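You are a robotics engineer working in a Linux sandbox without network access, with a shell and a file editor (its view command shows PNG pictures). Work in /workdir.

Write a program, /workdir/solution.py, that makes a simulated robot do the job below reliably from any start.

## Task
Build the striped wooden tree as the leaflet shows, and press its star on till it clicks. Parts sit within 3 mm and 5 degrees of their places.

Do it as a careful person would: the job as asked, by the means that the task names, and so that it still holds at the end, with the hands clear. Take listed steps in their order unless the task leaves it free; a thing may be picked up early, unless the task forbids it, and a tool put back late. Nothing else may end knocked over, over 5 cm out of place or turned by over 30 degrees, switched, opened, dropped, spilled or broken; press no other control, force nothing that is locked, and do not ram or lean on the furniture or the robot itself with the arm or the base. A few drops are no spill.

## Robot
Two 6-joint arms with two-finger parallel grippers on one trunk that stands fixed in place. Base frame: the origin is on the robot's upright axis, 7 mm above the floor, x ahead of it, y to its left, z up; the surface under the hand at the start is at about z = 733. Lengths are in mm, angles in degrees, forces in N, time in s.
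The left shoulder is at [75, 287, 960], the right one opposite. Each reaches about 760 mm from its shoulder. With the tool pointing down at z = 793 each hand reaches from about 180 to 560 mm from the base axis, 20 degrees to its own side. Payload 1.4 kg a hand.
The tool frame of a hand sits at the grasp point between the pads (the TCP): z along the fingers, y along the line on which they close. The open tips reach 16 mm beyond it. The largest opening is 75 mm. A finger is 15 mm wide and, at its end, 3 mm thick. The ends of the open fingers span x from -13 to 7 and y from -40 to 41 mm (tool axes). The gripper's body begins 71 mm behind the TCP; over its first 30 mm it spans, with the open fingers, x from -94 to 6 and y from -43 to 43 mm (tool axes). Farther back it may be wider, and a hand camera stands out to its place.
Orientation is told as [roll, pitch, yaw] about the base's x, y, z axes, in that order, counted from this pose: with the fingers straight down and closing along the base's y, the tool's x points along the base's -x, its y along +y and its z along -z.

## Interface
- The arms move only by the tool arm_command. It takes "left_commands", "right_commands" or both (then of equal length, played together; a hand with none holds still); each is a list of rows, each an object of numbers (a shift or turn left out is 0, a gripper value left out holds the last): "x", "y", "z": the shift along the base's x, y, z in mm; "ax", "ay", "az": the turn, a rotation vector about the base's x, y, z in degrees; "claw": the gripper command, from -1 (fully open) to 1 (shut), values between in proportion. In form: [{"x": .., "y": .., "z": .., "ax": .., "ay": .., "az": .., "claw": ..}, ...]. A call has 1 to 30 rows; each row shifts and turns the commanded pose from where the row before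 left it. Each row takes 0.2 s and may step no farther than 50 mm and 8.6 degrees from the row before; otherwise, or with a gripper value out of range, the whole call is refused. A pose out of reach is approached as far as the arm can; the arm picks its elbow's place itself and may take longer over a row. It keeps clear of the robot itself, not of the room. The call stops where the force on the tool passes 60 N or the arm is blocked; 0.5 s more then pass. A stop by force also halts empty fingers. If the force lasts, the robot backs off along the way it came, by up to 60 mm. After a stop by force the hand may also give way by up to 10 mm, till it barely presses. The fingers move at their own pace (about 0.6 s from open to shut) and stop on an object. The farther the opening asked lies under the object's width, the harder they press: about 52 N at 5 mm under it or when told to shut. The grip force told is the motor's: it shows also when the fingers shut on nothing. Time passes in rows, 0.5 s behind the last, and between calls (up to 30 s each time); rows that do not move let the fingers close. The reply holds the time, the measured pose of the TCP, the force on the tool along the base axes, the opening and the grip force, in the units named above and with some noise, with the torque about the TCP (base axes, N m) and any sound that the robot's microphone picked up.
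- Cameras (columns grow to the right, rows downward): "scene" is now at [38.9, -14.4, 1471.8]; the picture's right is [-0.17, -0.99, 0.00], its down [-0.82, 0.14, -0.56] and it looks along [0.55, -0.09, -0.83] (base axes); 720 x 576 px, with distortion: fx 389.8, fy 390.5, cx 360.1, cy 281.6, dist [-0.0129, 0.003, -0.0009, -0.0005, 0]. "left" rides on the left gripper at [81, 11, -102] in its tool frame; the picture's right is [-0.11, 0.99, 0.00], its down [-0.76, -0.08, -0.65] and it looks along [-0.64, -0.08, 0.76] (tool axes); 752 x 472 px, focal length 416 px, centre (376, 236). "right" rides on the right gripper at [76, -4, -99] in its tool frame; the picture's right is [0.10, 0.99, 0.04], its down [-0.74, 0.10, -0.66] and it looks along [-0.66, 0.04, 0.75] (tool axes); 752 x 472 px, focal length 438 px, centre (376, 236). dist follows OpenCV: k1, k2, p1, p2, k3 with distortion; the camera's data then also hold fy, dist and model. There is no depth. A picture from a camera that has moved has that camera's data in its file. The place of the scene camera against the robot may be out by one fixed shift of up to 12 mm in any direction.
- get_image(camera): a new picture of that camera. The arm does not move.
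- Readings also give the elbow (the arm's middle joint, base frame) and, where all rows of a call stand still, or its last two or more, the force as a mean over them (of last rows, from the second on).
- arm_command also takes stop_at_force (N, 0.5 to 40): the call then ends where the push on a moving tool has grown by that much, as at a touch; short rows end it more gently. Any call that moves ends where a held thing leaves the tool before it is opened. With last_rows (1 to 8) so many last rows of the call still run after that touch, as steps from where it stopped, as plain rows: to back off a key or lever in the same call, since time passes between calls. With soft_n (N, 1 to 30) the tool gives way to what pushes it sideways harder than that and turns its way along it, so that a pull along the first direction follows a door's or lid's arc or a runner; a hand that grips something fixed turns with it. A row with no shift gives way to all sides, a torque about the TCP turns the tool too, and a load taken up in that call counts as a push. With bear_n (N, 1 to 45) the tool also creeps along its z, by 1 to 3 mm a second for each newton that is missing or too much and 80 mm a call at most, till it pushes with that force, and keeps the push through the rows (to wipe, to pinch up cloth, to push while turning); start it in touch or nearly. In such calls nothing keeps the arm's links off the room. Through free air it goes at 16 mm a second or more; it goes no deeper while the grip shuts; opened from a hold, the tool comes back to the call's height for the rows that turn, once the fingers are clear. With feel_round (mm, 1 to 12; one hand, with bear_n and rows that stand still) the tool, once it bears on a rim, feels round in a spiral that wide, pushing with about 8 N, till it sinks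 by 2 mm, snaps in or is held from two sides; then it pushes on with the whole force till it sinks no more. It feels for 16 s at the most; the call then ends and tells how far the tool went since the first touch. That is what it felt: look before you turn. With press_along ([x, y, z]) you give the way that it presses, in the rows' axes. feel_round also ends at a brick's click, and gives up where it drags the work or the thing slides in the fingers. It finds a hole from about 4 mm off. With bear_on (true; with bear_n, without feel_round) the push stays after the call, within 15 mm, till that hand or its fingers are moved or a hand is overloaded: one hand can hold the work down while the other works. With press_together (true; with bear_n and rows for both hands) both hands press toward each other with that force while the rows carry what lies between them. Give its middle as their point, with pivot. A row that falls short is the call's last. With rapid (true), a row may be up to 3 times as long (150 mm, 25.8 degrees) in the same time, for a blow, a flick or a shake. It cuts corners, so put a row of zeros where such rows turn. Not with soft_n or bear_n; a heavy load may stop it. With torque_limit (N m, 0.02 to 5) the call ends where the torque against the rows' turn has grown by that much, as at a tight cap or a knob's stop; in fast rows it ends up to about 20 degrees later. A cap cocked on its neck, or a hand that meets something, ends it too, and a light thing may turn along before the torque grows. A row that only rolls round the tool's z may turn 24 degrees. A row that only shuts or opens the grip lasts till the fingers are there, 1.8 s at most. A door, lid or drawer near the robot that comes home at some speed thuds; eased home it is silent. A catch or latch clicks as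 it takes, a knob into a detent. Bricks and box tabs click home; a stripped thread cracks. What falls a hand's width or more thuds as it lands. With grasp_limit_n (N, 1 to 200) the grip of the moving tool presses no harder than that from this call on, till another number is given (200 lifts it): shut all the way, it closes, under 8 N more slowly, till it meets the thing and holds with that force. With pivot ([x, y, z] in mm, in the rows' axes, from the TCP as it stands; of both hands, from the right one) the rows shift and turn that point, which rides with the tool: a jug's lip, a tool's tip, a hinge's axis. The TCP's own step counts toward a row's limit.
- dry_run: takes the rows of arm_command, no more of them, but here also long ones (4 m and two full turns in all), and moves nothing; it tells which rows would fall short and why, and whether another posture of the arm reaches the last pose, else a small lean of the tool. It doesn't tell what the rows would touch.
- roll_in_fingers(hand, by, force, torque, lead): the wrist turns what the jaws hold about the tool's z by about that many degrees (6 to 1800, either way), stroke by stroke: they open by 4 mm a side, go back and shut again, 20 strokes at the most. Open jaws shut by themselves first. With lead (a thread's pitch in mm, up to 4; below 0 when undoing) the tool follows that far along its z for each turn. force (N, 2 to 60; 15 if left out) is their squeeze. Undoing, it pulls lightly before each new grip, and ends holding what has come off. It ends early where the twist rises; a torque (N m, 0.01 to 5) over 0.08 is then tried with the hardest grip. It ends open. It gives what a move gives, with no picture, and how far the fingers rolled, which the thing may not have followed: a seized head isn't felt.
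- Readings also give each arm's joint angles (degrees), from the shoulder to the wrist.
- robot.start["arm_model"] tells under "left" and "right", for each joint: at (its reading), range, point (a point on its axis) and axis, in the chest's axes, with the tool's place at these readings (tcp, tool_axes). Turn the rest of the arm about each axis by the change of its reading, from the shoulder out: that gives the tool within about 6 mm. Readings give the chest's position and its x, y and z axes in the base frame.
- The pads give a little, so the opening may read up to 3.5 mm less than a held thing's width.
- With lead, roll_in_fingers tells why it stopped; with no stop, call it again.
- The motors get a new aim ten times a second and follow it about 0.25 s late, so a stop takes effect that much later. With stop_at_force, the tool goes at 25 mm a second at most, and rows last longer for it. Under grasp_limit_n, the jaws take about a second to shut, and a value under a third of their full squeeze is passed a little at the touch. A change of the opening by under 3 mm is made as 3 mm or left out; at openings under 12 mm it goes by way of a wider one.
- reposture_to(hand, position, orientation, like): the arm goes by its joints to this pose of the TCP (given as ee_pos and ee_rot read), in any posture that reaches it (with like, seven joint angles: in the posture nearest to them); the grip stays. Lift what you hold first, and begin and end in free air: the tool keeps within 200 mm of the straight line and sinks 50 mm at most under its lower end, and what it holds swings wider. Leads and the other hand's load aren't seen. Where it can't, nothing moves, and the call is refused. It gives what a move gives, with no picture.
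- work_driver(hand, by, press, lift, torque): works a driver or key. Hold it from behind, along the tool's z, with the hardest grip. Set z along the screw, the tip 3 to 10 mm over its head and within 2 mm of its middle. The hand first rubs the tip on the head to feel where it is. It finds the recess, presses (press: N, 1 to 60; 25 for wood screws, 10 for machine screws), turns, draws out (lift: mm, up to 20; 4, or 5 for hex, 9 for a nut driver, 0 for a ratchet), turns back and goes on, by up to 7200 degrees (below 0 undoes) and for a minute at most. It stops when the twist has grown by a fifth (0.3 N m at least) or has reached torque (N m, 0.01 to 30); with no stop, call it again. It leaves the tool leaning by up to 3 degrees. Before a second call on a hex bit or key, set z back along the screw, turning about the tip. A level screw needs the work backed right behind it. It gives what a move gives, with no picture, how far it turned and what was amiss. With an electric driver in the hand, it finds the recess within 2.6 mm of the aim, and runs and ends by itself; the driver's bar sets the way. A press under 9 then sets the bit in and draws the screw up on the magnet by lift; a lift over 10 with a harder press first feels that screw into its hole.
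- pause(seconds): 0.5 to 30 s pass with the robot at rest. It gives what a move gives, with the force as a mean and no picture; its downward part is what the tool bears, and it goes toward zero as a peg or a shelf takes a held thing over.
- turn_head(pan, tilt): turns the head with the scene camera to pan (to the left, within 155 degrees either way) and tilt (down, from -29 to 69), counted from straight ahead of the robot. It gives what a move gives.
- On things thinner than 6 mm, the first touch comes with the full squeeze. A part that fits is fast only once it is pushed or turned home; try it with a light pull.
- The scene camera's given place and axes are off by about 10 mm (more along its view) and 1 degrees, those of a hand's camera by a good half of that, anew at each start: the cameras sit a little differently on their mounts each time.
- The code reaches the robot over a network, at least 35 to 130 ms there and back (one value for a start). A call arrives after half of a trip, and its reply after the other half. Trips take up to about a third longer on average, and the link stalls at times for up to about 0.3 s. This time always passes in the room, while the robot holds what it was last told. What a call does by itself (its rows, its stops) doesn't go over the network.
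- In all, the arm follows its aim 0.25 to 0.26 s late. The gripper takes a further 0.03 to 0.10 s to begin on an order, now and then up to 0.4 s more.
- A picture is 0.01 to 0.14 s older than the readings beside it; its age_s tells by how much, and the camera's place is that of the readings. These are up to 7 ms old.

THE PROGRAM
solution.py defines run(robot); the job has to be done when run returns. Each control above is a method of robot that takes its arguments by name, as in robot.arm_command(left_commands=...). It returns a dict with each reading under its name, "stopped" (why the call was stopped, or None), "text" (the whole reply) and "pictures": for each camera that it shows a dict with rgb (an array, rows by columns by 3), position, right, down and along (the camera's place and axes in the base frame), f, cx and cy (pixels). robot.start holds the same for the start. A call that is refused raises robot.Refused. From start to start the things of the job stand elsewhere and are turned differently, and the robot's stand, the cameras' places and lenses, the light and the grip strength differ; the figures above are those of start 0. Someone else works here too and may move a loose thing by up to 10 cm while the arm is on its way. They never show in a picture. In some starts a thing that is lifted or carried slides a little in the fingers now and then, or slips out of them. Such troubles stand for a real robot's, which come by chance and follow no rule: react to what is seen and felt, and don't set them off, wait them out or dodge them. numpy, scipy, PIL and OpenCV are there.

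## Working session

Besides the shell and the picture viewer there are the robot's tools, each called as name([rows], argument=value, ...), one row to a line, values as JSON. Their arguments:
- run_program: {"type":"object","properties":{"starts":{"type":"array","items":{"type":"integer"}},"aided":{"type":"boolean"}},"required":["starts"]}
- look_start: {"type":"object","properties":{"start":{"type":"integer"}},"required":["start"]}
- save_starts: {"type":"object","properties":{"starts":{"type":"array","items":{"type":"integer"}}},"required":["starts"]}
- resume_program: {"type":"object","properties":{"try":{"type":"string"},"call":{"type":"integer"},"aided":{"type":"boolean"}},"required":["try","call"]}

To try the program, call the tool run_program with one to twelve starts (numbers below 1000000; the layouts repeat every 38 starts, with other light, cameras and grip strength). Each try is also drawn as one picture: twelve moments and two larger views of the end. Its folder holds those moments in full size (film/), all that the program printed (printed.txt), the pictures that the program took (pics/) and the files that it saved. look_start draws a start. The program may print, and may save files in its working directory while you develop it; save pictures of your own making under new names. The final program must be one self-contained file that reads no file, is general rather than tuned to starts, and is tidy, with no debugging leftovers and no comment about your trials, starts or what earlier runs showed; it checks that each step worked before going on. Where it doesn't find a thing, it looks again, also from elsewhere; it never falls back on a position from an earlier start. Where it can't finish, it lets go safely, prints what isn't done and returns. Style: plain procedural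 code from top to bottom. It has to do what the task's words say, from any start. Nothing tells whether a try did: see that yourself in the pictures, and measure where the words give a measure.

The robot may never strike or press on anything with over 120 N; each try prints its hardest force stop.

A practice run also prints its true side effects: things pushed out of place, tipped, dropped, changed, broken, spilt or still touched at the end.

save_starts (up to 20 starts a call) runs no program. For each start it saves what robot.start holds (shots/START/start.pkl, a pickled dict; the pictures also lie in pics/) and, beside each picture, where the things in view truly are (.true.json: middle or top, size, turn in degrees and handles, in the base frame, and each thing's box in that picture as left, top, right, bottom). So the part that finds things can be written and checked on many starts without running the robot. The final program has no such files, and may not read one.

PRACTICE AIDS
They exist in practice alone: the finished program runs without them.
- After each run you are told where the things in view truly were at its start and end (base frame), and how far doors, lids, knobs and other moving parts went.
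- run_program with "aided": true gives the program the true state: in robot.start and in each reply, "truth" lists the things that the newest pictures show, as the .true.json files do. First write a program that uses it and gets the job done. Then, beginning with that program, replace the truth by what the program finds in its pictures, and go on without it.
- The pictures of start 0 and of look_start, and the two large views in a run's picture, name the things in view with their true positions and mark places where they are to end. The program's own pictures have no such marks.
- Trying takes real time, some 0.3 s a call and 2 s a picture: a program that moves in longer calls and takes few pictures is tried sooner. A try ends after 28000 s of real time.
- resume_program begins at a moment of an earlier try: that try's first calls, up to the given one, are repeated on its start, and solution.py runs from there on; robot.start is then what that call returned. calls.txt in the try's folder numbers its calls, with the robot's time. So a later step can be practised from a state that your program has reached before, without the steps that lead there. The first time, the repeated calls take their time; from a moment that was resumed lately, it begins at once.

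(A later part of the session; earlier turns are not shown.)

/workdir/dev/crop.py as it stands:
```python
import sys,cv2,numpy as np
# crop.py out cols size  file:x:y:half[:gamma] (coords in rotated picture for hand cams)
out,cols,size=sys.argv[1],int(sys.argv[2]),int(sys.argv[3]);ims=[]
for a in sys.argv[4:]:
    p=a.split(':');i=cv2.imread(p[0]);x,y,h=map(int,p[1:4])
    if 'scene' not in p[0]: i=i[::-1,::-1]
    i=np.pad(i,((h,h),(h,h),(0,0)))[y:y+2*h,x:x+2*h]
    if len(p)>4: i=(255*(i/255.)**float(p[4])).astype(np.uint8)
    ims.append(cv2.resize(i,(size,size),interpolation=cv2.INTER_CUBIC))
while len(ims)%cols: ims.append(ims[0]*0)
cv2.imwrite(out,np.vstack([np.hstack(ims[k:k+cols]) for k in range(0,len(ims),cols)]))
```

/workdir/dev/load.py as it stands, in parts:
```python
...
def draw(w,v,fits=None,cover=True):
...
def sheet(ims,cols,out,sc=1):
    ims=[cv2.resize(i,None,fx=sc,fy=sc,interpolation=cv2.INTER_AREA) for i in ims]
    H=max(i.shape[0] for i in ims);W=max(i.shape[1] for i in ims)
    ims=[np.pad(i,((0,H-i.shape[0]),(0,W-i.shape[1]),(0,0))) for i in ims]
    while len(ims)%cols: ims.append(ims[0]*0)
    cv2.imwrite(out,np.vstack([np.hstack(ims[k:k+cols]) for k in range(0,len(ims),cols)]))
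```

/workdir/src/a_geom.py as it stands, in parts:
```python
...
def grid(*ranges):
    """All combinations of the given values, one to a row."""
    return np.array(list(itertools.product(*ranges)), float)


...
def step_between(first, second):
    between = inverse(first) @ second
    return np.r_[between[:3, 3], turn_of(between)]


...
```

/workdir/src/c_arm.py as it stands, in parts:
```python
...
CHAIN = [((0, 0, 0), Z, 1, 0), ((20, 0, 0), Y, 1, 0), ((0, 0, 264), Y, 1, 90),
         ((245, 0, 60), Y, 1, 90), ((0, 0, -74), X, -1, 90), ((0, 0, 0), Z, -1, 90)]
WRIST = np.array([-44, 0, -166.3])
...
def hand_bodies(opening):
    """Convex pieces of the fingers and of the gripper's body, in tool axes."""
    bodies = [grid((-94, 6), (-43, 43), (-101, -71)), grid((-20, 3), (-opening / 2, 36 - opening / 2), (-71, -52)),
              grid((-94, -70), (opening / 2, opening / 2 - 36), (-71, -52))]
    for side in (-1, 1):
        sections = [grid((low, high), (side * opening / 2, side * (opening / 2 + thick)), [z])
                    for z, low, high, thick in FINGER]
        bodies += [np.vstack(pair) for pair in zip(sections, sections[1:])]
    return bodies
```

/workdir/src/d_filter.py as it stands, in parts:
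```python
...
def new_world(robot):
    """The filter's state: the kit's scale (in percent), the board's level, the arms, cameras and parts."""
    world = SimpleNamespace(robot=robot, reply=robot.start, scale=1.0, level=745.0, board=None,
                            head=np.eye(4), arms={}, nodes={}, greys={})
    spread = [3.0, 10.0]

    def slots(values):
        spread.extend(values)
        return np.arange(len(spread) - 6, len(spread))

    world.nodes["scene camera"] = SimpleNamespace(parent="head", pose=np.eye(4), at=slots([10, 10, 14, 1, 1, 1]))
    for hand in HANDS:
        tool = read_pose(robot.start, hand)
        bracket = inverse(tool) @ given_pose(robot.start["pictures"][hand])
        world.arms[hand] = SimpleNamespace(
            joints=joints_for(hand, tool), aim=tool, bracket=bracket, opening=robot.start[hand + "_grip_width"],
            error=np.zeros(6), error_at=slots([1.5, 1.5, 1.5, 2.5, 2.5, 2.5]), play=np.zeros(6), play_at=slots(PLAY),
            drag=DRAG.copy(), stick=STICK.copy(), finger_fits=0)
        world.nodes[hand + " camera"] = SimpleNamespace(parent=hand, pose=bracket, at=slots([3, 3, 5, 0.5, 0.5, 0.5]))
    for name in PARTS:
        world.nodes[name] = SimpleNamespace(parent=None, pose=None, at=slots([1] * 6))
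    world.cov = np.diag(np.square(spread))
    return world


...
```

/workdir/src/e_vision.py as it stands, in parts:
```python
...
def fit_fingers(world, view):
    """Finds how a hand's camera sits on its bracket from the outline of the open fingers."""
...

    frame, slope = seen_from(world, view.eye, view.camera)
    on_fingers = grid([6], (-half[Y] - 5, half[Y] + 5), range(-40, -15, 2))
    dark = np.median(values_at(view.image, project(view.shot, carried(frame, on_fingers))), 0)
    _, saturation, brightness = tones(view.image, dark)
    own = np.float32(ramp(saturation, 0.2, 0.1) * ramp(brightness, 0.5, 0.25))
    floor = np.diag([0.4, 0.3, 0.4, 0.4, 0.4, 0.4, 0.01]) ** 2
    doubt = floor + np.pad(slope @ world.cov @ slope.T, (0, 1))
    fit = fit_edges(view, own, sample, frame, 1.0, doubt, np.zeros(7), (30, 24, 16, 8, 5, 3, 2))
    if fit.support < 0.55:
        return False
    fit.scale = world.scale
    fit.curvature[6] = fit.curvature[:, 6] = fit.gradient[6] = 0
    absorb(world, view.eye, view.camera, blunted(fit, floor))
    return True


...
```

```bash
    stencil = 1.3 * inner / max(inner.sum(), 1) - 0.7 * border / max(border.sum(), 1)
    window = cv2.warpAffine(gain, np.c_[np.eye(2), reach - low], tuple(map(int, high - low + 2 * reach)))
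    scores = cv2.matchTemplate(window, np.float32(stencil), cv2.TM_CCORR)
    away = np.linspace(-1, 1, 2 * reach + 1) ** 2
    _, score, _, corner = cv2.minMaxLoc(scores - 0.02 * (away + away[:, None]))
    return score, np.array(corner) - reach


def fit_part(world, view, name):
    """Fits a part near where it is expected; None if too little of it would show."""
    frame, slope = seen_from(world, view.eye, name)
    to_eye = inverse(where(world, view.eye))
    others = [piece for other in known_parts(world) if other != name
              for piece in solids(other, to_eye @ where(world, other), world.scale)]

    def sample(at, scale):
        return edge_samples(view, name, at, scale, others)

    samples = sample(frame, world.scale)
    if samples is None or samples.share < 0.15:
        return None
    sight = inverse(frame)[:3, 3]
    floor = np.diag([0.15 + 0.2 * length(sight) / view.shot["f"]] * 3 + [0.25, 0.25, 0.25, 0.4]) ** 2
    floor[:3, :3] += np.outer(sight, sight) * 0.003 ** 2
    slope = np.vstack([slope, np.eye(len(world.cov))[SCALE]])
    doubt = slope @ world.cov @ slope.T + floor
    moves = pixel_slopes(view.shot, frame, samples.points, samples.normals)[1]
    blur = np.sqrt(((moves @ doubt) * moves).sum(1).max())
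    step, reaches = np.zeros(7), (5, 3, 2)
    if blur > 2.5:
        if samples.share < 0.3 and blur > 12:
            return None
        _, offset = best_overlay(world, view, name, frame, colour_gain(world, view, name), int(min(3 * blur, 90)))
        moves = pixel_slopes(view.shot, frame, np.tile(samples.points.mean(0), (2, 1)), np.eye(2))[1]
        step = doubt @ moves.T @ np.linalg.solve(moves @ doubt @ moves.T + 4 * np.eye(2), offset)
        reaches = (4, 3, 2, 2) if view.camera == "scene" else (12, 8, 5, 3, 2)
    fit = fit_edges(view, likeness(view, name), sample, frame, world.scale, doubt, step, reaches)
    return fit and blunted(fit, floor)


def follow(world, view, name):
    """Corrects the state by one part. True: seen as expected; False: not there; None: out of sight."""
    fit = fit_part(world, view, name)
    if fit is None:
        return None
    if fit.support < 0.45 or fit.surprise > 30:
        return False
    absorb(world, view.eye, name, fit)
    return True


def lying(world, name, roll):
    """A part at rest on one of its faces, with its middle over the origin."""
    frame = spin(X, roll) @ shift(z=-SHAPES[name].size[Z] * world.scale / 2)
    return shift(z=world.level - carried(frame, SHAPES[name].corners * world.scale)[:, Z].min()) @ frame


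def lay(world, name, frame):
    uneven = [2, 4, 4] if name in SLATS else [0.2, 0.1, 0.1]
    assume(world, name, None, frame, [12, 12, *uneven, 8])


def search(world, view, name, rolls=(0,)):
    """Looks for a loose part anywhere on and about the board, on any of the given faces."""
    node = world.nodes[name]
    before = node.parent, node.pose, world.cov.copy()
    node.parent = None
    gain = colour_gain(world, view, name)
    to_eye = inverse(where(world, view.eye))
    height = world.level + {"foot": 15, "star": 30}.get(name, 10)
    zoom = view.shot["f"] / (where(world, view.eye)[Z, 3] - height)
    girth = zoom * (60 if name == "foot" else 20)
    heat = cv2.GaussianBlur(np.maximum(gain, 0), (0, 0), girth / 2.5) * board_area(world, view, 110)
    guesses = []
    for _ in range(4):
        _, warmth, _, peak = cv2.minMaxLoc(heat)
        if warmth < 0.08:
            break
        reach = int(zoom * (SHAPES[name].size[X] / 2 + 10))
        cv2.circle(heat, peak, reach, 0, -1)
        spot = spot_under(world, view, np.array(peak), height)
        for roll in rolls:
            trials = []
            for yaw in range(0, 360 if roll == 90 else 180, 10):
                turned = spin(Z, yaw) @ lying(world, name, roll)
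                score, offset = best_overlay(world, view, name, to_eye @ shift(*spot[:2]) @ turned, gain, reach)
                trials.append((score, offset, turned))
            score, offset, turned = max(trials, key=lambda trial: trial[0])
            guesses.append((score, shift(*spot_under(world, view, peak + offset, height)[:2]) @ turned))
    best, choice = 0, None
    for score, frame in guesses:
        if score > max(0.3, 0.7 * max(guess[0] for guess in guesses)):
            lay(world, name, frame)
            fit = fit_part(world, view, name)
            if fit and fit.support > 0.45 and fit.share > 0.4 and score + fit.met.mean() > best:
                best, choice = score + fit.met.mean(), (frame, fit)
    if choice is None:
        node.parent, node.pose, world.cov = before
        return False
    lay(world, name, choice[0])
    loosen(world, name, [50, 50, 0, 0, 0, 20])
    absorb(world, view.eye, name, choice[1])
    return True
EOF
cat > dev/load.py <<'EOF'
import glob,pickle,json,sys,time,os
for _f in sorted(glob.glob('/workdir/src/*.py')): exec(compile(open(_f).read(),_f,'exec'))
np.set_printoptions(precision=2,suppress=True,linewidth=190)
if 'DRAG' not in globals(): DRAG=STICK=np.zeros(6)
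def short(n): return n.split()[0] if 'slat' in n else n.split()[-1]
def truths(st):
    T={}
    for k in('scene','left','right'):
        for t in json.load(open(f'/workdir/shots/{st}/pics/000_{k}.true.json'))['things']: T[short(t['name'])]=t
    return T
def middle(w,n):
    c=carried(where(w,n),np.array([[0,0,SHAPES[n].size[2]*w.scale/2]]))[0];return c
def draw(w,v,fits=None,cover=True):
    im=np.ascontiguousarray(v.shot['rgb'][...,::-1]).copy()
    if cover:
        e=cv2.morphologyEx((v.cover<FAR).astype(np.uint8),cv2.MORPH_GRADIENT,np.ones((2,2)))>0;im[e]=(255,120,0)
        e=cv2.morphologyEx(board_area(w,v,0).astype(np.uint8),cv2.MORPH_GRADIENT,np.ones((2,2)))>0;im[e]=(0,255,255)
    for n,f in (fits or {}).items():
        if f is None: continue
        for u,m in zip(f.samples.pixels,f.met):
            x,y=np.round(u).astype(int);im[max(y,0):y+2,max(x,0):x+2]=(0,255,0) if m>.5 else (0,0,255)
    return im
def sheet(ims,cols,out,sc=1):
    ims=[cv2.resize(i,None,fx=sc,fy=sc,interpolation=cv2.INTER_AREA) for i in ims]
    H=max(i.shape[0] for i in ims);W=max(i.shape[1] for i in ims)
    ims=[np.pad(i,((0,H-i.shape[0]),(0,W-i.shape[1]),(0,0))) for i in ims]
    while len(ims)%cols: ims.append(ims[0]*0)
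    cv2.imwrite(out,np.vstack([np.hstack(ims[k:k+cols]) for k in range(0,len(ims),cols)]))
EOF
cat > dev/t1.py <<'EOF'
exec(open('/workdir/dev/load.py').read())
st=int(sys.argv[1]);log=pickle.load(open(f'runs/009_start{st}/log.pkl','rb'))
start=pickle.load(open(f'shots/{st}/start.pkl','rb'));T=truths(st)
R=SimpleNamespace(start=start)
w=new_world(R);ims=[];pp=[]
for i,l in enumerate(log):
    for h in HANDS: note_joints(w,h,joints_for(h,read_pose(l['read'],h)));w.arms[h].opening=l['read'][h+'_grip_width']
    R.get_image=lambda camera:{'pictures':{camera:l['pic']}}
    t0=time.time();v=take_view(w,l['cam']);fits={}
    if i==0: print([(n,search(w,v,n)) for n in SLATS+['star','foot','trunk']])
    C0=where(w,v.eye)
    for n in sorted(known_parts(w),key=lambda n:n in('foot','trunk','cream','orange')):
        f=fits[n]=fit_part(w,v,n)
        if f and f.support>.45 and f.surprise<30: absorb(w,v.eye,n,f)
    if len(sys.argv)>2: print(i,l['cam'],'%.1fs'%(time.time()-t0),step_between(C0,where(w,v.eye)),' '.join('%s:%.2f/%.0f'%(n[:3],f.support,f.surprise) for n,f in fits.items() if f))
    if l['cam']!='scene': pp.append((l['cam'],w.arms[l['cam']].joints,w.arms[l['cam']].error+w.arms[l['cam']].play,step_between(C0,where(w,v.eye))))
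    if i in(0,2,3,4,10,26): ims.append(draw(w,v,fits))
print('scale',w.scale,T['green']['size'][0]/168,'level',w.level,T['foot']['foot_top_z'],[(a.error,a.finger_fits) for a in w.arms.values()])
print('rms cam step',np.sqrt(np.mean([p[3]**2 for k,p in enumerate(pp) if k%24>4],0)))
print(np.array([np.r_[middle(w,n)-T[n]['centre'],(yaw_of(where(w,n))-T[n]['yaw']+90)%180-90,tilt_of(where(w,n))] for n in known_parts(w) if n in T]).T)
sheet(ims,3,'dev/a.png',.85);pickle.dump(pp,open(f'dev/pp{st}.pkl','wb'))
EOF
python dev/t1.py 7 v
```

```text
/dev/vda        252G  2.0G   80G   3% /
[('green', True), ('red', True), ('teal', True), ('orange', True), ('cream', True), ('purple', True), ('blue', True), ('pink', True), ('star', True), ('foot', True), ('trunk', True)]
0 scene 0.9s [-0.17  0.83  0.39  0.04 -0.03  0.06] gre:1.00/0 red:1.00/0 tea:1.00/0 pur:1.00/0 blu:0.95/0 pin:0.89/0 sta:0.83/1 foo:0.96/0 tru:1.00/0 ora:0.90/1 cre:0.94/0
1 right 0.1s [ 0.  0.  0.  0. -0.  0.] tea:0.16/6
2 right 0.1s [-0.  0. -0. -0.  0. -0.] tea:0.16/6 foo:0.11/4
3 right 0.1s [-0. -0.  0. -0.  0. -0.] tea:0.06/2
4 right 0.2s [ 0. -0.  0.  0. -0.  0.] tea:0.18/4 blu:0.15/3 pin:0.14/5 sta:0.21/15 ora:0.16/15
5 right 0.2s [-0.  0.  0. -0.  0. -0.] tea:0.15/5 blu:0.24/12 pin:0.15/0 sta:0.16/3 ora:0.16/16
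6 right 0.2s [ 0.  0.  0.  0. -0.  0.] gre:0.06/3 tea:0.32/1 blu:0.33/3 sta:0.31/12 tru:0.23/13 ora:0.17/6 cre:0.21/1
7 right 0.2s [ 0.  0.  0.  0. -0.  0.] red:0.06/3 tea:0.11/6 foo:0.37/6 tru:0.41/19
8 right 0.2s [0. 0. 0. 0. 0. 0.] gre:0.08/1 tea:0.19/21 foo:0.17/5 ora:0.20/16
9 right 0.2s [-0.  0.  0. -0. -0.  0.] red:0.23/4 tea:0.09/20 sta:0.09/14 tru:0.11/1
10 right 0.2s [-7.83  9.54  5.84 -5.86 -3.82  0.48] pur:0.14/1 pin:0.05/1 sta:0.06/2 foo:0.26/26 tru:0.46/7 ora:0.09/1 cre:0.27/6
11 right 0.2s [-0.  0.  0.  0.  0. -0.] gre:0.14/1 pur:0.06/0 blu:0.08/0 pin:0.04/0 foo:0.06/2 tru:0.44/2 ora:0.04/1 cre:0.26/5
12 right 0.2s [ 0.  0.  0. -0. -0.  0.] gre:0.08/0 pur:0.04/0 blu:0.13/2 pin:0.21/1 foo:0.07/2 tru:0.39/1 ora:0.06/3 cre:0.30/9
13 right 0.2s [ 1.42 -2.35  1.7  -0.86  0.12 -0.15] gre:0.07/0 tea:0.07/2 sta:0.29/17 foo:0.03/7 ora:0.17/13 cre:0.52/1
14 right 0.2s [-0.  0.  0. -0. -0.  0.] gre:0.37/9 red:0.08/1 pur:0.05/7 pin:0.15/0 foo:0.19/31 cre:0.16/9
15 right 0.2s [-0. -0.  0. -0.  0. -0.] gre:0.12/0 tea:0.11/1 pin:0.11/0 sta:0.20/1 foo:0.20/7 tru:0.20/2
16 right 0.1s [ 0.  0.  0.  0. -0. -0.] red:0.09/0 pur:0.06/7 pin:0.20/3
17 right 0.1s [-0.  0.  0. -0.  0.  0.] red:0.08/0 pur:0.06/3
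18 right 0.1s [ 0.  0.  0. -0.  0. -0.] red:0.09/0 pur:0.07/1 pin:0.11/1 foo:0.08/0 tru:0.14/0
19 right 0.2s [-0. -0.  0. -0.  0.  0.] red:0.08/0 tea:0.22/3 pur:0.07/4 pin:0.10/0 foo:0.31/5 cre:0.09/0
20 right 0.2s [ 0.  0.  0.  0. -0. -0.] gre:0.09/0 tea:0.09/4 pur:0.04/1 pin:0.06/0 sta:0.19/6 foo:0.14/1 ora:0.45/8 cre:0.17/1
21 right 0.2s [-0.  0. -0. -0. -0.  0.] gre:0.06/0 tea:0.10/1 pur:0.04/0 pin:0.05/0 sta:0.12/0 foo:0.11/27 tru:0.42/10
22 right 0.2s [ 0.  0.  0.  0. -0. -0.] gre:0.05/0 tea:0.04/3 pur:0.05/0 pin:0.11/0 foo:0.13/17
23 right 0.2s [ 0. -0.  0.  0.  0. -0.] gre:0.05/0 tea:0.04/0 pur:0.05/0 pin:0.11/0 foo:0.15/12
24 right 0.2s [ 0.  0.  0.  0.  0. -0.] gre:0.07/0 tea:0.20/12 pur:0.04/3 pin:0.10/0 foo:0.12/1 cre:0.20/2
25 left 0.1s [ 0.  0.  0. -0. -0. -0.] gre:0.12/5 blu:0.30/15 cre:0.21/4
26 left 0.2s [ 0.  0.  0. -0.  0.  0.] gre:0.16/6 tea:0.06/1 blu:0.20/2 foo:0.30/15 tru:0.40/18 ora:0.16/10 cre:0.31/10
27 left 0.2s [ 0.  0.  0.  0.  0. -0.] gre:0.14/10 blu:0.19/2 foo:0.10/7 tru:0.09/1
28 left 0.1s [ 0.  0.  0. -0. -0. -0.] gre:0.15/6 blu:0.11/4 tru:0.10/2 cre:0.42/2
29 left 0.1s [-0.  0.  0.  0. -0.  0.] gre:0.14/6 blu:0.08/4 tru:0.10/2 cre:0.13/10
30 left 0.1s [-0.  0.  0.  0. -0. -0.] gre:0.08/6 blu:0.12/2 cre:0.21/2
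31 left 0.2s [-0.  0.  0.  0.  0.  0.] gre:0.20/3 blu:0.13/5 foo:0.10/2 tru:0.23/9 cre:0.32/4
32 left 0.2s [ 0. -0.  0. -0.  0. -0.] gre:0.12/2 blu:0.23/14 foo:0.05/6 tru:0.13/12 cre:0.15/11
33 left 0.2s [ 0.  0.  0. -0. -0. -0.] gre:0.24/4 blu:0.29/25 foo:0.09/14 tru:0.33/13 ora:0.21/5 cre:0.24/9
34 left 0.1s [-0.  0.  0.  0. -0. -0.] gre:0.07/5 blu:0.12/1 tru:0.14/8 cre:0.11/10
35 left 0.1s [-0.  0.  0.  0.  0.  0.] gre:0.08/5 blu:0.10/2 cre:0.25/7
36 left 0.1s [-0.  0.  0. -0.  0.  0.] gre:0.06/9 cre:0.13/1
37 left 0.2s [ 0.  0.  0.  0. -0. -0.] gre:0.11/4 blu:0.25/7 foo:0.14/13 tru:0.12/13 ora:0.09/1 cre:0.29/4
38 left 0.1s [ 0.  0.  0.  0. -0. -0.] gre:0.06/6 blu:0.27/11 tru:0.21/4 cre:0.20/2
39 left 0.2s [ 0.  0.  0.  0.  0. -0.] gre:0.10/5 blu:0.39/14 foo:0.19/5 tru:0.16/15 ora:0.19/9 cre:0.36/2
40 left 0.1s [-0. -0.  0.  0. -0. -0.] gre:0.14/10 blu:0.09/5 tru:0.20/6 cre:0.12/6
41 left 0.1s [-0.  0. -0.  0. -0. -0.] gre:0.13/9 blu:0.08/7 tru:0.29/3 cre:0.19/1
42 left 0.1s [ 0.  0.  0.  0. -0.  0.] gre:0.11/9 blu:0.10/5 tru:0.11/3 cre:0.19/7
43 left 0.1s [ 0.  0.  0.  0.  0. -0.] gre:0.08/9 blu:0.26/7 tru:0.21/11
44 left 0.1s [-0. -0.  0. -0. -0.  0.] gre:0.06/3 blu:0.12/2 cre:0.22/4
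45 left 0.1s [ 0. -0.  0. -0.  0.  0.] gre:0.13/2 blu:0.10/2 foo:0.25/11 tru:0.44/5 cre:0.29/1
46 left 0.1s [ 0.  0.  0. -0. -0.  0.] gre:0.14/4 blu:0.13/9 tru:0.35/9 cre:0.16/2
47 left 0.1s [ 0.  0. -0. -0.  0.  0.] gre:0.12/4 blu:0.30/2 tru:0.09/8 cre:0.21/3
48 left 0.1s [-15.8   13.93   6.63  -6.65  -5.47  -3.62] gre:0.11/5 blu:0.30/9 tru:0.51/17 cre:0.21/9
scale 0.9863048539415253 0.9642857142857143 level 742.0151743124106 [740.0, 936.0] [(array([ 2.2 , -1.37, -1.97, -2.47, -6.62,  1.78]), 3), (array([-2.1 , -0.6 , -0.87, -3.93,  0.43,  0.73]), 3)]
rms cam step [2.87 2.77 1.46 1.44 1.08 0.59]
[[  8.82   5.74   6.9    9.33   5.97   7.13   9.04   9.27   4.7    8.97   3.83]
 [-16.87 -15.44 -13.11 -23.47 -20.76 -16.95 -13.15 -21.27 -14.1  -19.62 -19.01]
 [  3.53   1.45   1.04   1.23   0.64  -0.24   0.71   1.32   1.12   1.68   2.37]
 [ -0.62   2.84  -0.33  -0.35   0.09  -0.02  -0.75   0.17  -5.93  -3.43   3.56]
 [  0.03   0.     0.94   0.26   3.57  13.56   1.59   1.07   4.46   1.25   0.  ]]
```

View /workdir/dev/a.png

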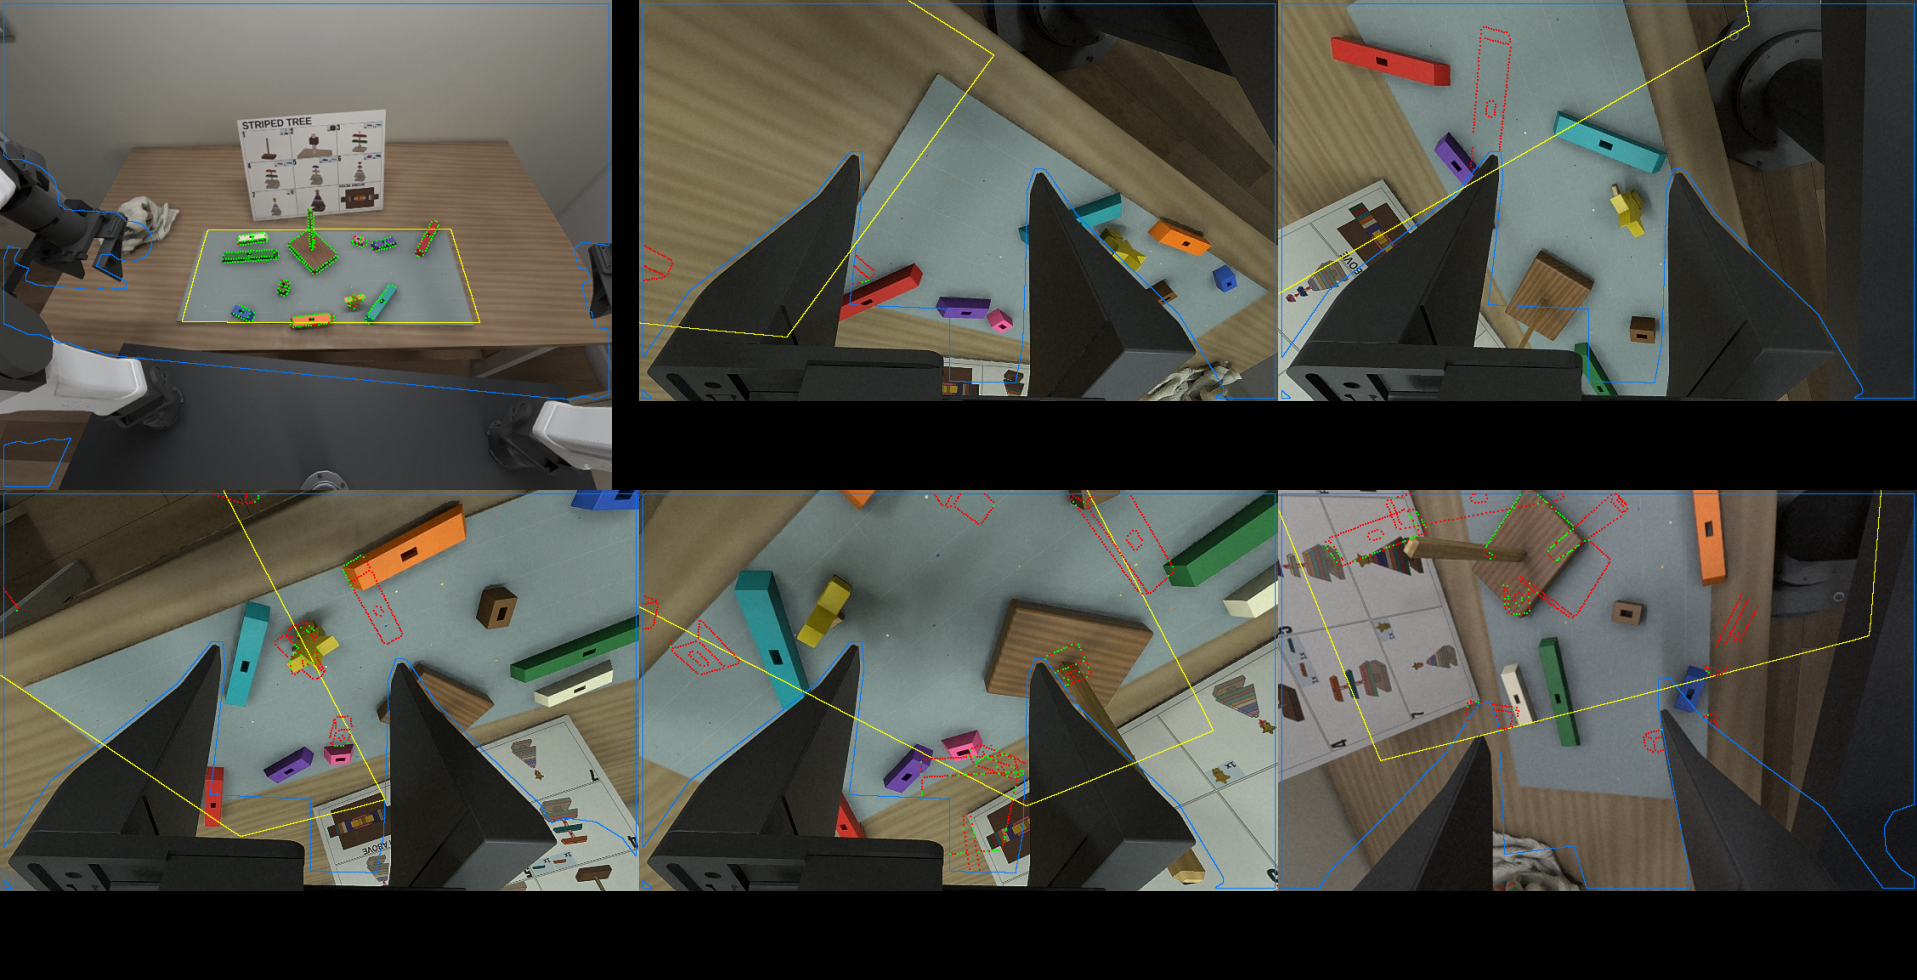

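```bash
cd /workdir && sed -i 's/((0, 0, 0), Z, -1, 90)\]/((0, 0, 0), Z, -1, 0)]/' src/c_arm.py && python - <<'EOF'
s=open('/workdir/src/c_arm.py').read()
s=s.replace("""(-71, -52)),
              grid((-94, -70), (opening / 2, opening / 2 - 36), (-71, -52))]""","""(-71, -52))]""").replace("grid((-20, 3), (-opening / 2, 36 - opening / 2)","grid((-10, 3), (-opening / 2, 36 - opening / 2)")
open('/workdir/src/c_arm.py','w').write(s)
EOF
python dev/t1.py 7 v | cut -c1-170 | sed -n '2,8p;26,32p;50,70p'; python dev/crop.py dev/b.png 2 700 runs/006_start0/pics/051_left.png:430:320:120:0.5 runs/006_start0/pics/056_left.png:410:270:130:0.5
```

```text
0 scene 0.8s [-0.17  0.83  0.39  0.04 -0.03  0.06] gre:1.00/0 red:1.00/0 tea:1.00/0 pur:1.00/0 blu:0.95/0 pin:0.89/0 sta:0.83/1 foo:0.96/0 tru:1.00/0 ora:0.90/1 cre:0.94/
1 right 0.2s [ -6.62   4.25 -12.79   2.74  -0.85  -2.56] gre:1.00/2 red:0.98/1 tea:1.00/3 pur:1.00/0 pin:0.94/1 foo:0.78/4 cre:0.85/0
2 right 0.2s [-0.2  -0.01  6.84  0.13 -0.33 -0.41] red:1.00/2 tea:1.00/2 pur:0.90/0 blu:1.00/10 pin:1.00/0 sta:0.93/4 tru:1.00/0 ora:0.97/19
3 right 0.2s [-2.97  0.7   1.29 -0.11  0.11 -0.65] gre:1.00/1 red:0.97/3 tea:1.00/1 pur:1.00/0 sta:0.98/0 foo:0.99/1 tru:1.00/2
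4 right 0.2s [ 0.37 -1.28  0.5  -0.05 -0.37 -0.37] gre:1.00/2 tea:0.96/0 pur:1.00/0 blu:1.00/7 pin:0.92/0 sta:0.88/0 foo:1.00/1 tru:1.00/0 ora:1.00/32 cre:0.85/0
5 right 0.2s [-0.62 -0.84 -0.18  0.07  0.1  -0.21] gre:1.00/9 red:1.00/0 tea:1.00/1 pur:1.00/0 blu:0.85/1 pin:1.00/0 sta:0.87/1 foo:1.00/1 tru:1.00/1 ora:0.99/32 cre:0.85
6 right 0.2s [ 1.12  0.74 -0.84  0.05  0.02  0.29] gre:1.00/3 tea:1.00/2 pur:1.00/1 blu:1.00/2 pin:1.00/0 sta:0.92/0 foo:1.00/1 tru:1.00/0 ora:0.99/32 cre:0.84/0
24 right 0.1s [-0.06  0.13  0.25 -0.25 -0.13  0.04] red:0.99/3 tea:1.00/2 pur:0.90/0 blu:1.00/1 pin:1.00/0 foo:0.80/3 ora:0.99/0 cre:0.97/0
25 left 0.2s [ 4.42 -0.45 15.29  1.55 -1.15  0.23] gre:1.00/6 red:1.00/0 tea:0.99/1 blu:1.00/1 sta:0.86/1 foo:0.83/1 tru:1.00/1 ora:1.00/1 cre:0.72/0
26 left 0.2s [ -6.13 -10.38  -4.38  -0.03  -0.43  -0.42] gre:1.00/6 blu:0.87/3 foo:0.92/6 tru:0.98/1 ora:1.00/1 cre:0.80/1
27 left 0.2s [-7.62 -2.38 -3.32  0.24  0.59 -0.59] gre:1.00/3 red:0.96/2 pur:1.00/0 blu:1.00/10 pin:1.00/0 foo:0.90/2 tru:1.00/0 ora:1.00/3 cre:0.69/2
28 left 0.2s [ 1.01  0.11 -0.99 -0.49  0.27 -0.15] gre:1.00/4 tea:1.00/3 blu:1.00/2 foo:0.93/2 tru:1.00/1 ora:0.90/1 cre:0.81/0
29 left 0.1s [ 0.07 -0.21 -0.31  0.09 -0.13 -0.12] gre:1.00/2 tea:1.00/2 blu:1.00/1 foo:0.73/3 tru:1.00/0 ora:1.00/1 cre:0.78/1
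30 left 0.1s [0.54 0.83 0.25 0.05 0.02 0.27] gre:1.00/2 tea:1.00/3 blu:1.00/3 foo:0.78/2 tru:1.00/0 ora:1.00/1 cre:0.82/1
48 left 0.2s [ 0.17  0.11  0.14 -0.09 -0.11  0.23] gre:1.00/3 red:1.00/3 tea:0.97/0 pur:1.00/1 blu:1.00/2 pin:1.00/0 sta:0.88/1 foo:0.91/3 tru:1.00/1 ora:0.98/0 cre:0.64/
scale 0.9686214342391903 0.9642857142857143 level 737.2999981988943 [740.0, 936.0] [(array([ 0.89,  0.35,  0.41,  0.77, -0.52, -0.1 ]), 3), (array([ 2.19,  0.42, -0.45, -
rms cam step [0.59 0.68 0.6  0.22 0.18 0.17]
[[ 0.31 -1.12 -4.33  8.49  4.61  0.47 -3.55  5.92 -4.38  4.24  2.46]
 [ 7.14  4.72  7.58  8.14  3.09  2.23  8.9   7.47  3.27  8.08  3.72]
 [-2.5  -3.8  -4.31 -4.76 -3.66 -3.26 -4.53 -4.64 -3.42 -4.59 -3.02]
 [ 0.83  1.28  0.96  0.85  1.35  1.72  1.02  1.32  1.49  1.3   1.11]
 [ 0.15  0.09  0.23  0.41  0.35  0.35  1.    0.37  0.36  0.29  0.2 ]]
```

View /workdir/dev/a.png

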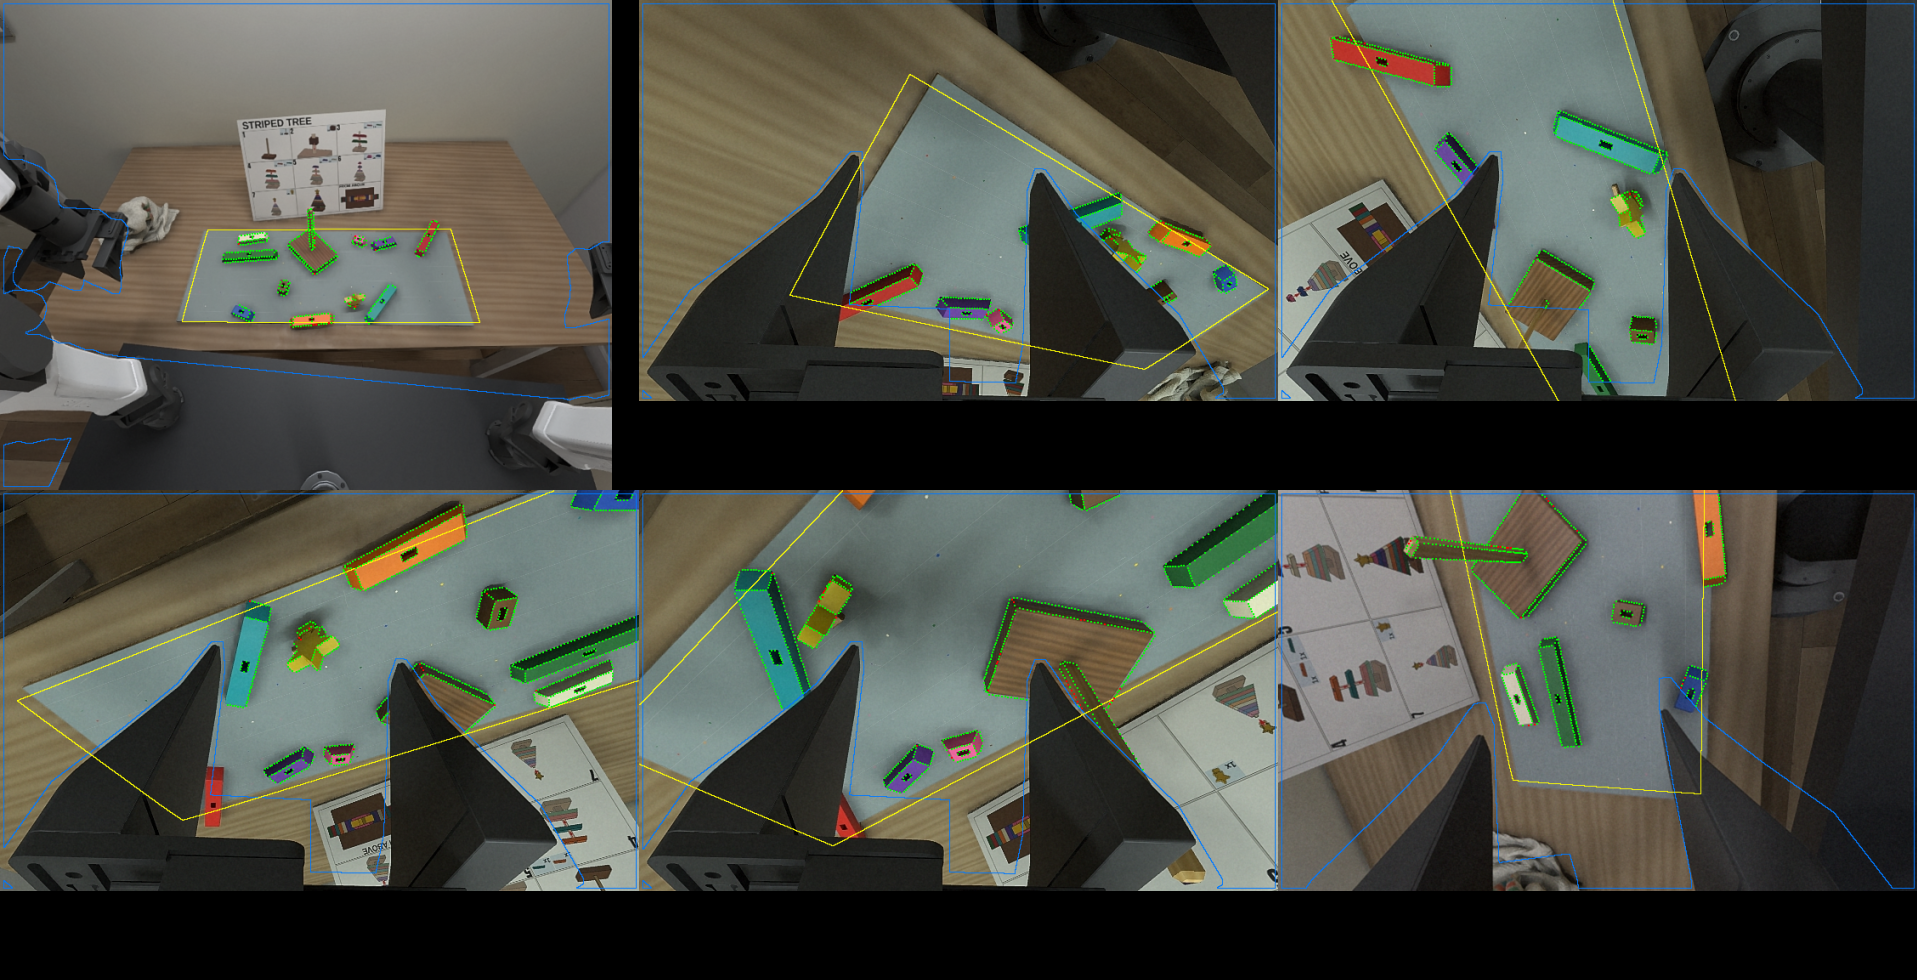

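View /workdir/dev/b.png

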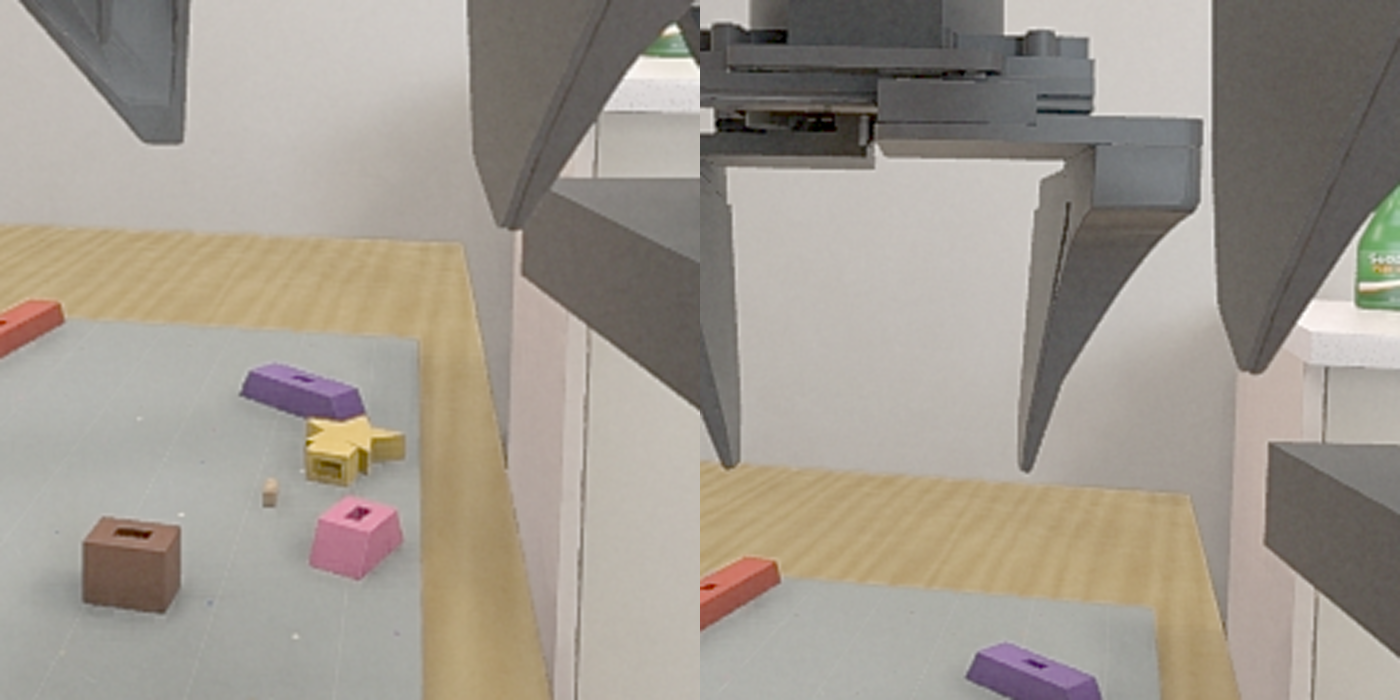

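```bash
cd /workdir && python - <<'EOF'
import re
s=open('/workdir/src/e_vision.py').read()
s=s.replace("""    fit = fit_edges(view, own, sample, frame, 1.0, doubt, np.zeros(7), (30, 24, 16, 8, 5, 3, 2))
    if fit.support < 0.55:
""","""    fit = max((fit_edges(view, own, sample, frame, 1.0, doubt, np.r_[start @ frame[:2, :3], 0, 0, 0, 0],
                         (24, 16, 8, 5, 3, 2)) for start in grid((-7, 0, 7), (-7, 0, 7))), key=lambda f: f.met.sum())
    if fit.support < 0.6:
""")
open('/workdir/src/e_vision.py','w').write(s)
s=open('/workdir/src/d_filter.py').read()
s=s.replace("slots([3, 3, 5, 0.5, 0.5, 0.5])","slots([4, 4, 6, 0.5, 0.5, 0.5])")
open('/workdir/src/d_filter.py','w').write(s)
EOF
cat > dev/t2.py <<'EOF'
exec(open('/workdir/dev/load.py').read())
_fe=fit_edges;F=[]
def fit_edges(*a):
    f=_fe(*a);F.append(f);return f
out=[];ims=[]
for st in range(40):
    start=pickle.load(open(f'shots/{st}/start.pkl','rb'))
    w=new_world(SimpleNamespace(start=start))
    for h in HANDS:
        shot=start['pictures'][h];v=SimpleNamespace(camera=h,eye=h+' camera',shot=shot,image=np.float32(shot['rgb']))
        F.clear();ok=fit_fingers(w,v);f=max(F,key=lambda f:f.met.sum())
        out.append([st,ok,f.support,f.met.mean(),*step_between(w.arms[h].bracket,w.nodes[v.eye].pose)])
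        if f.support<.75 or (st==7 and h=='left'): ims.append(draw(w,v,{0:f},False));print(np.array(out[-1]))
out=np.array(out);print(out[:,2:].mean(0),out[:,2:].std(0),abs(out[:,4:]).max(0));sheet(ims[:9],3,'dev/a.png',.7)
EOF
python dev/t2.py; for s in 2 7 9; do python dev/t1.py $s | tail -7; done
```

```text
[ 7.    0.    0.27  0.4   0.   -0.    0.    0.   -0.    0.  ]
[ 0.83  0.92 -0.06  0.18 -0.19  0.02  0.05 -0.  ] [0.07 0.06 3.56 3.13 6.87 0.2  0.22 0.23] [ 8.56  8.26 21.74  0.54  0.64  0.65]
scale 0.9547824340811569 0.9583333333333334 level 737.8249198932823 [739.0, 933.0] [(array([-0.11,  0.06,  0.35,  0.04, -1.2 , -0.71]), 3), (array([ 0.63,  0.02,  0.05, -0.55,  1.42,  2.37]), 3)]
rms cam step [0.51 0.53 0.81 0.19 0.21 0.18]
[[ 0.92  0.68 -0.15  2.04  1.72  0.23  0.18  1.73 -0.36  0.7 ]
 [ 1.69  1.09  0.91  1.35  1.24  0.86  2.93  0.92  0.98  1.35]
 [-1.61 -1.39 -2.88 -2.81 -2.5  -2.47 -3.53 -1.8  -2.43 -1.8 ]
 [ 0.28 -0.11  0.35  0.62  0.7   0.19  0.95  0.39  0.01  0.68]
 [ 0.15  0.04  0.56  1.12  0.5   0.94  1.54  0.31  0.08  0.16]]
scale 0.9686666036446308 0.9642857142857143 level 737.276301766946 [740.0, 936.0] [(array([ 0.89,  0.35,  0.42,  0.77, -0.52, -0.11]), 3), (array([ 2.19,  0.43, -0.46, -1.8 ,  3.24, -1.16]), 3)]
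rms cam step [0.59 0.68 0.59 0.22 0.18 0.17]
[[ 0.31 -1.14 -4.34  8.51  4.61  0.46 -3.57  5.93 -4.4   4.25  2.46]
 [ 7.14  4.7   7.57  8.14  3.08  2.21  8.9   7.46  3.25  8.08  3.72]
 [-2.51 -3.83 -4.35 -4.76 -3.67 -3.28 -4.57 -4.64 -3.46 -4.6  -3.04]
 [ 0.83  1.28  0.97  0.86  1.35  1.72  1.02  1.33  1.5   1.31  1.12]
 [ 0.16  0.09  0.23  0.42  0.35  0.36  1.    0.37  0.36  0.29  0.21]]
scale 0.9996741550048198 1.0 level 742.6392514181895 [742.0, 944.0] [(array([-0.74, -0.03,  0.46,  2.51, -0.44,  2.32]), 3), (array([-0.84,  0.13,  0.22,  4.36, -0.59, -1.86]), 3)]
rms cam step [0.53 0.52 0.79 0.23 0.21 0.17]
[[-14.59 -16.47 -13.03 -17.32 -13.66  95.34 -18.93 -12.38 -18.04 -16.23]
 [ -3.47  -4.47  -2.71  -4.42  -1.65 -60.8   -3.25  -1.31  -4.49  -2.49]
 [  0.71   0.49  -0.59   0.6   -0.04  -0.71   1.71  -0.27   1.23   0.3 ]
 [ -0.64  -0.86  -0.68  -0.23  -0.49 -88.25  -0.96  -0.48  -0.34  -0.27]
 [  0.14   0.63   0.34   0.24   0.29   0.96   0.58   0.28   0.27   0.22]]
```

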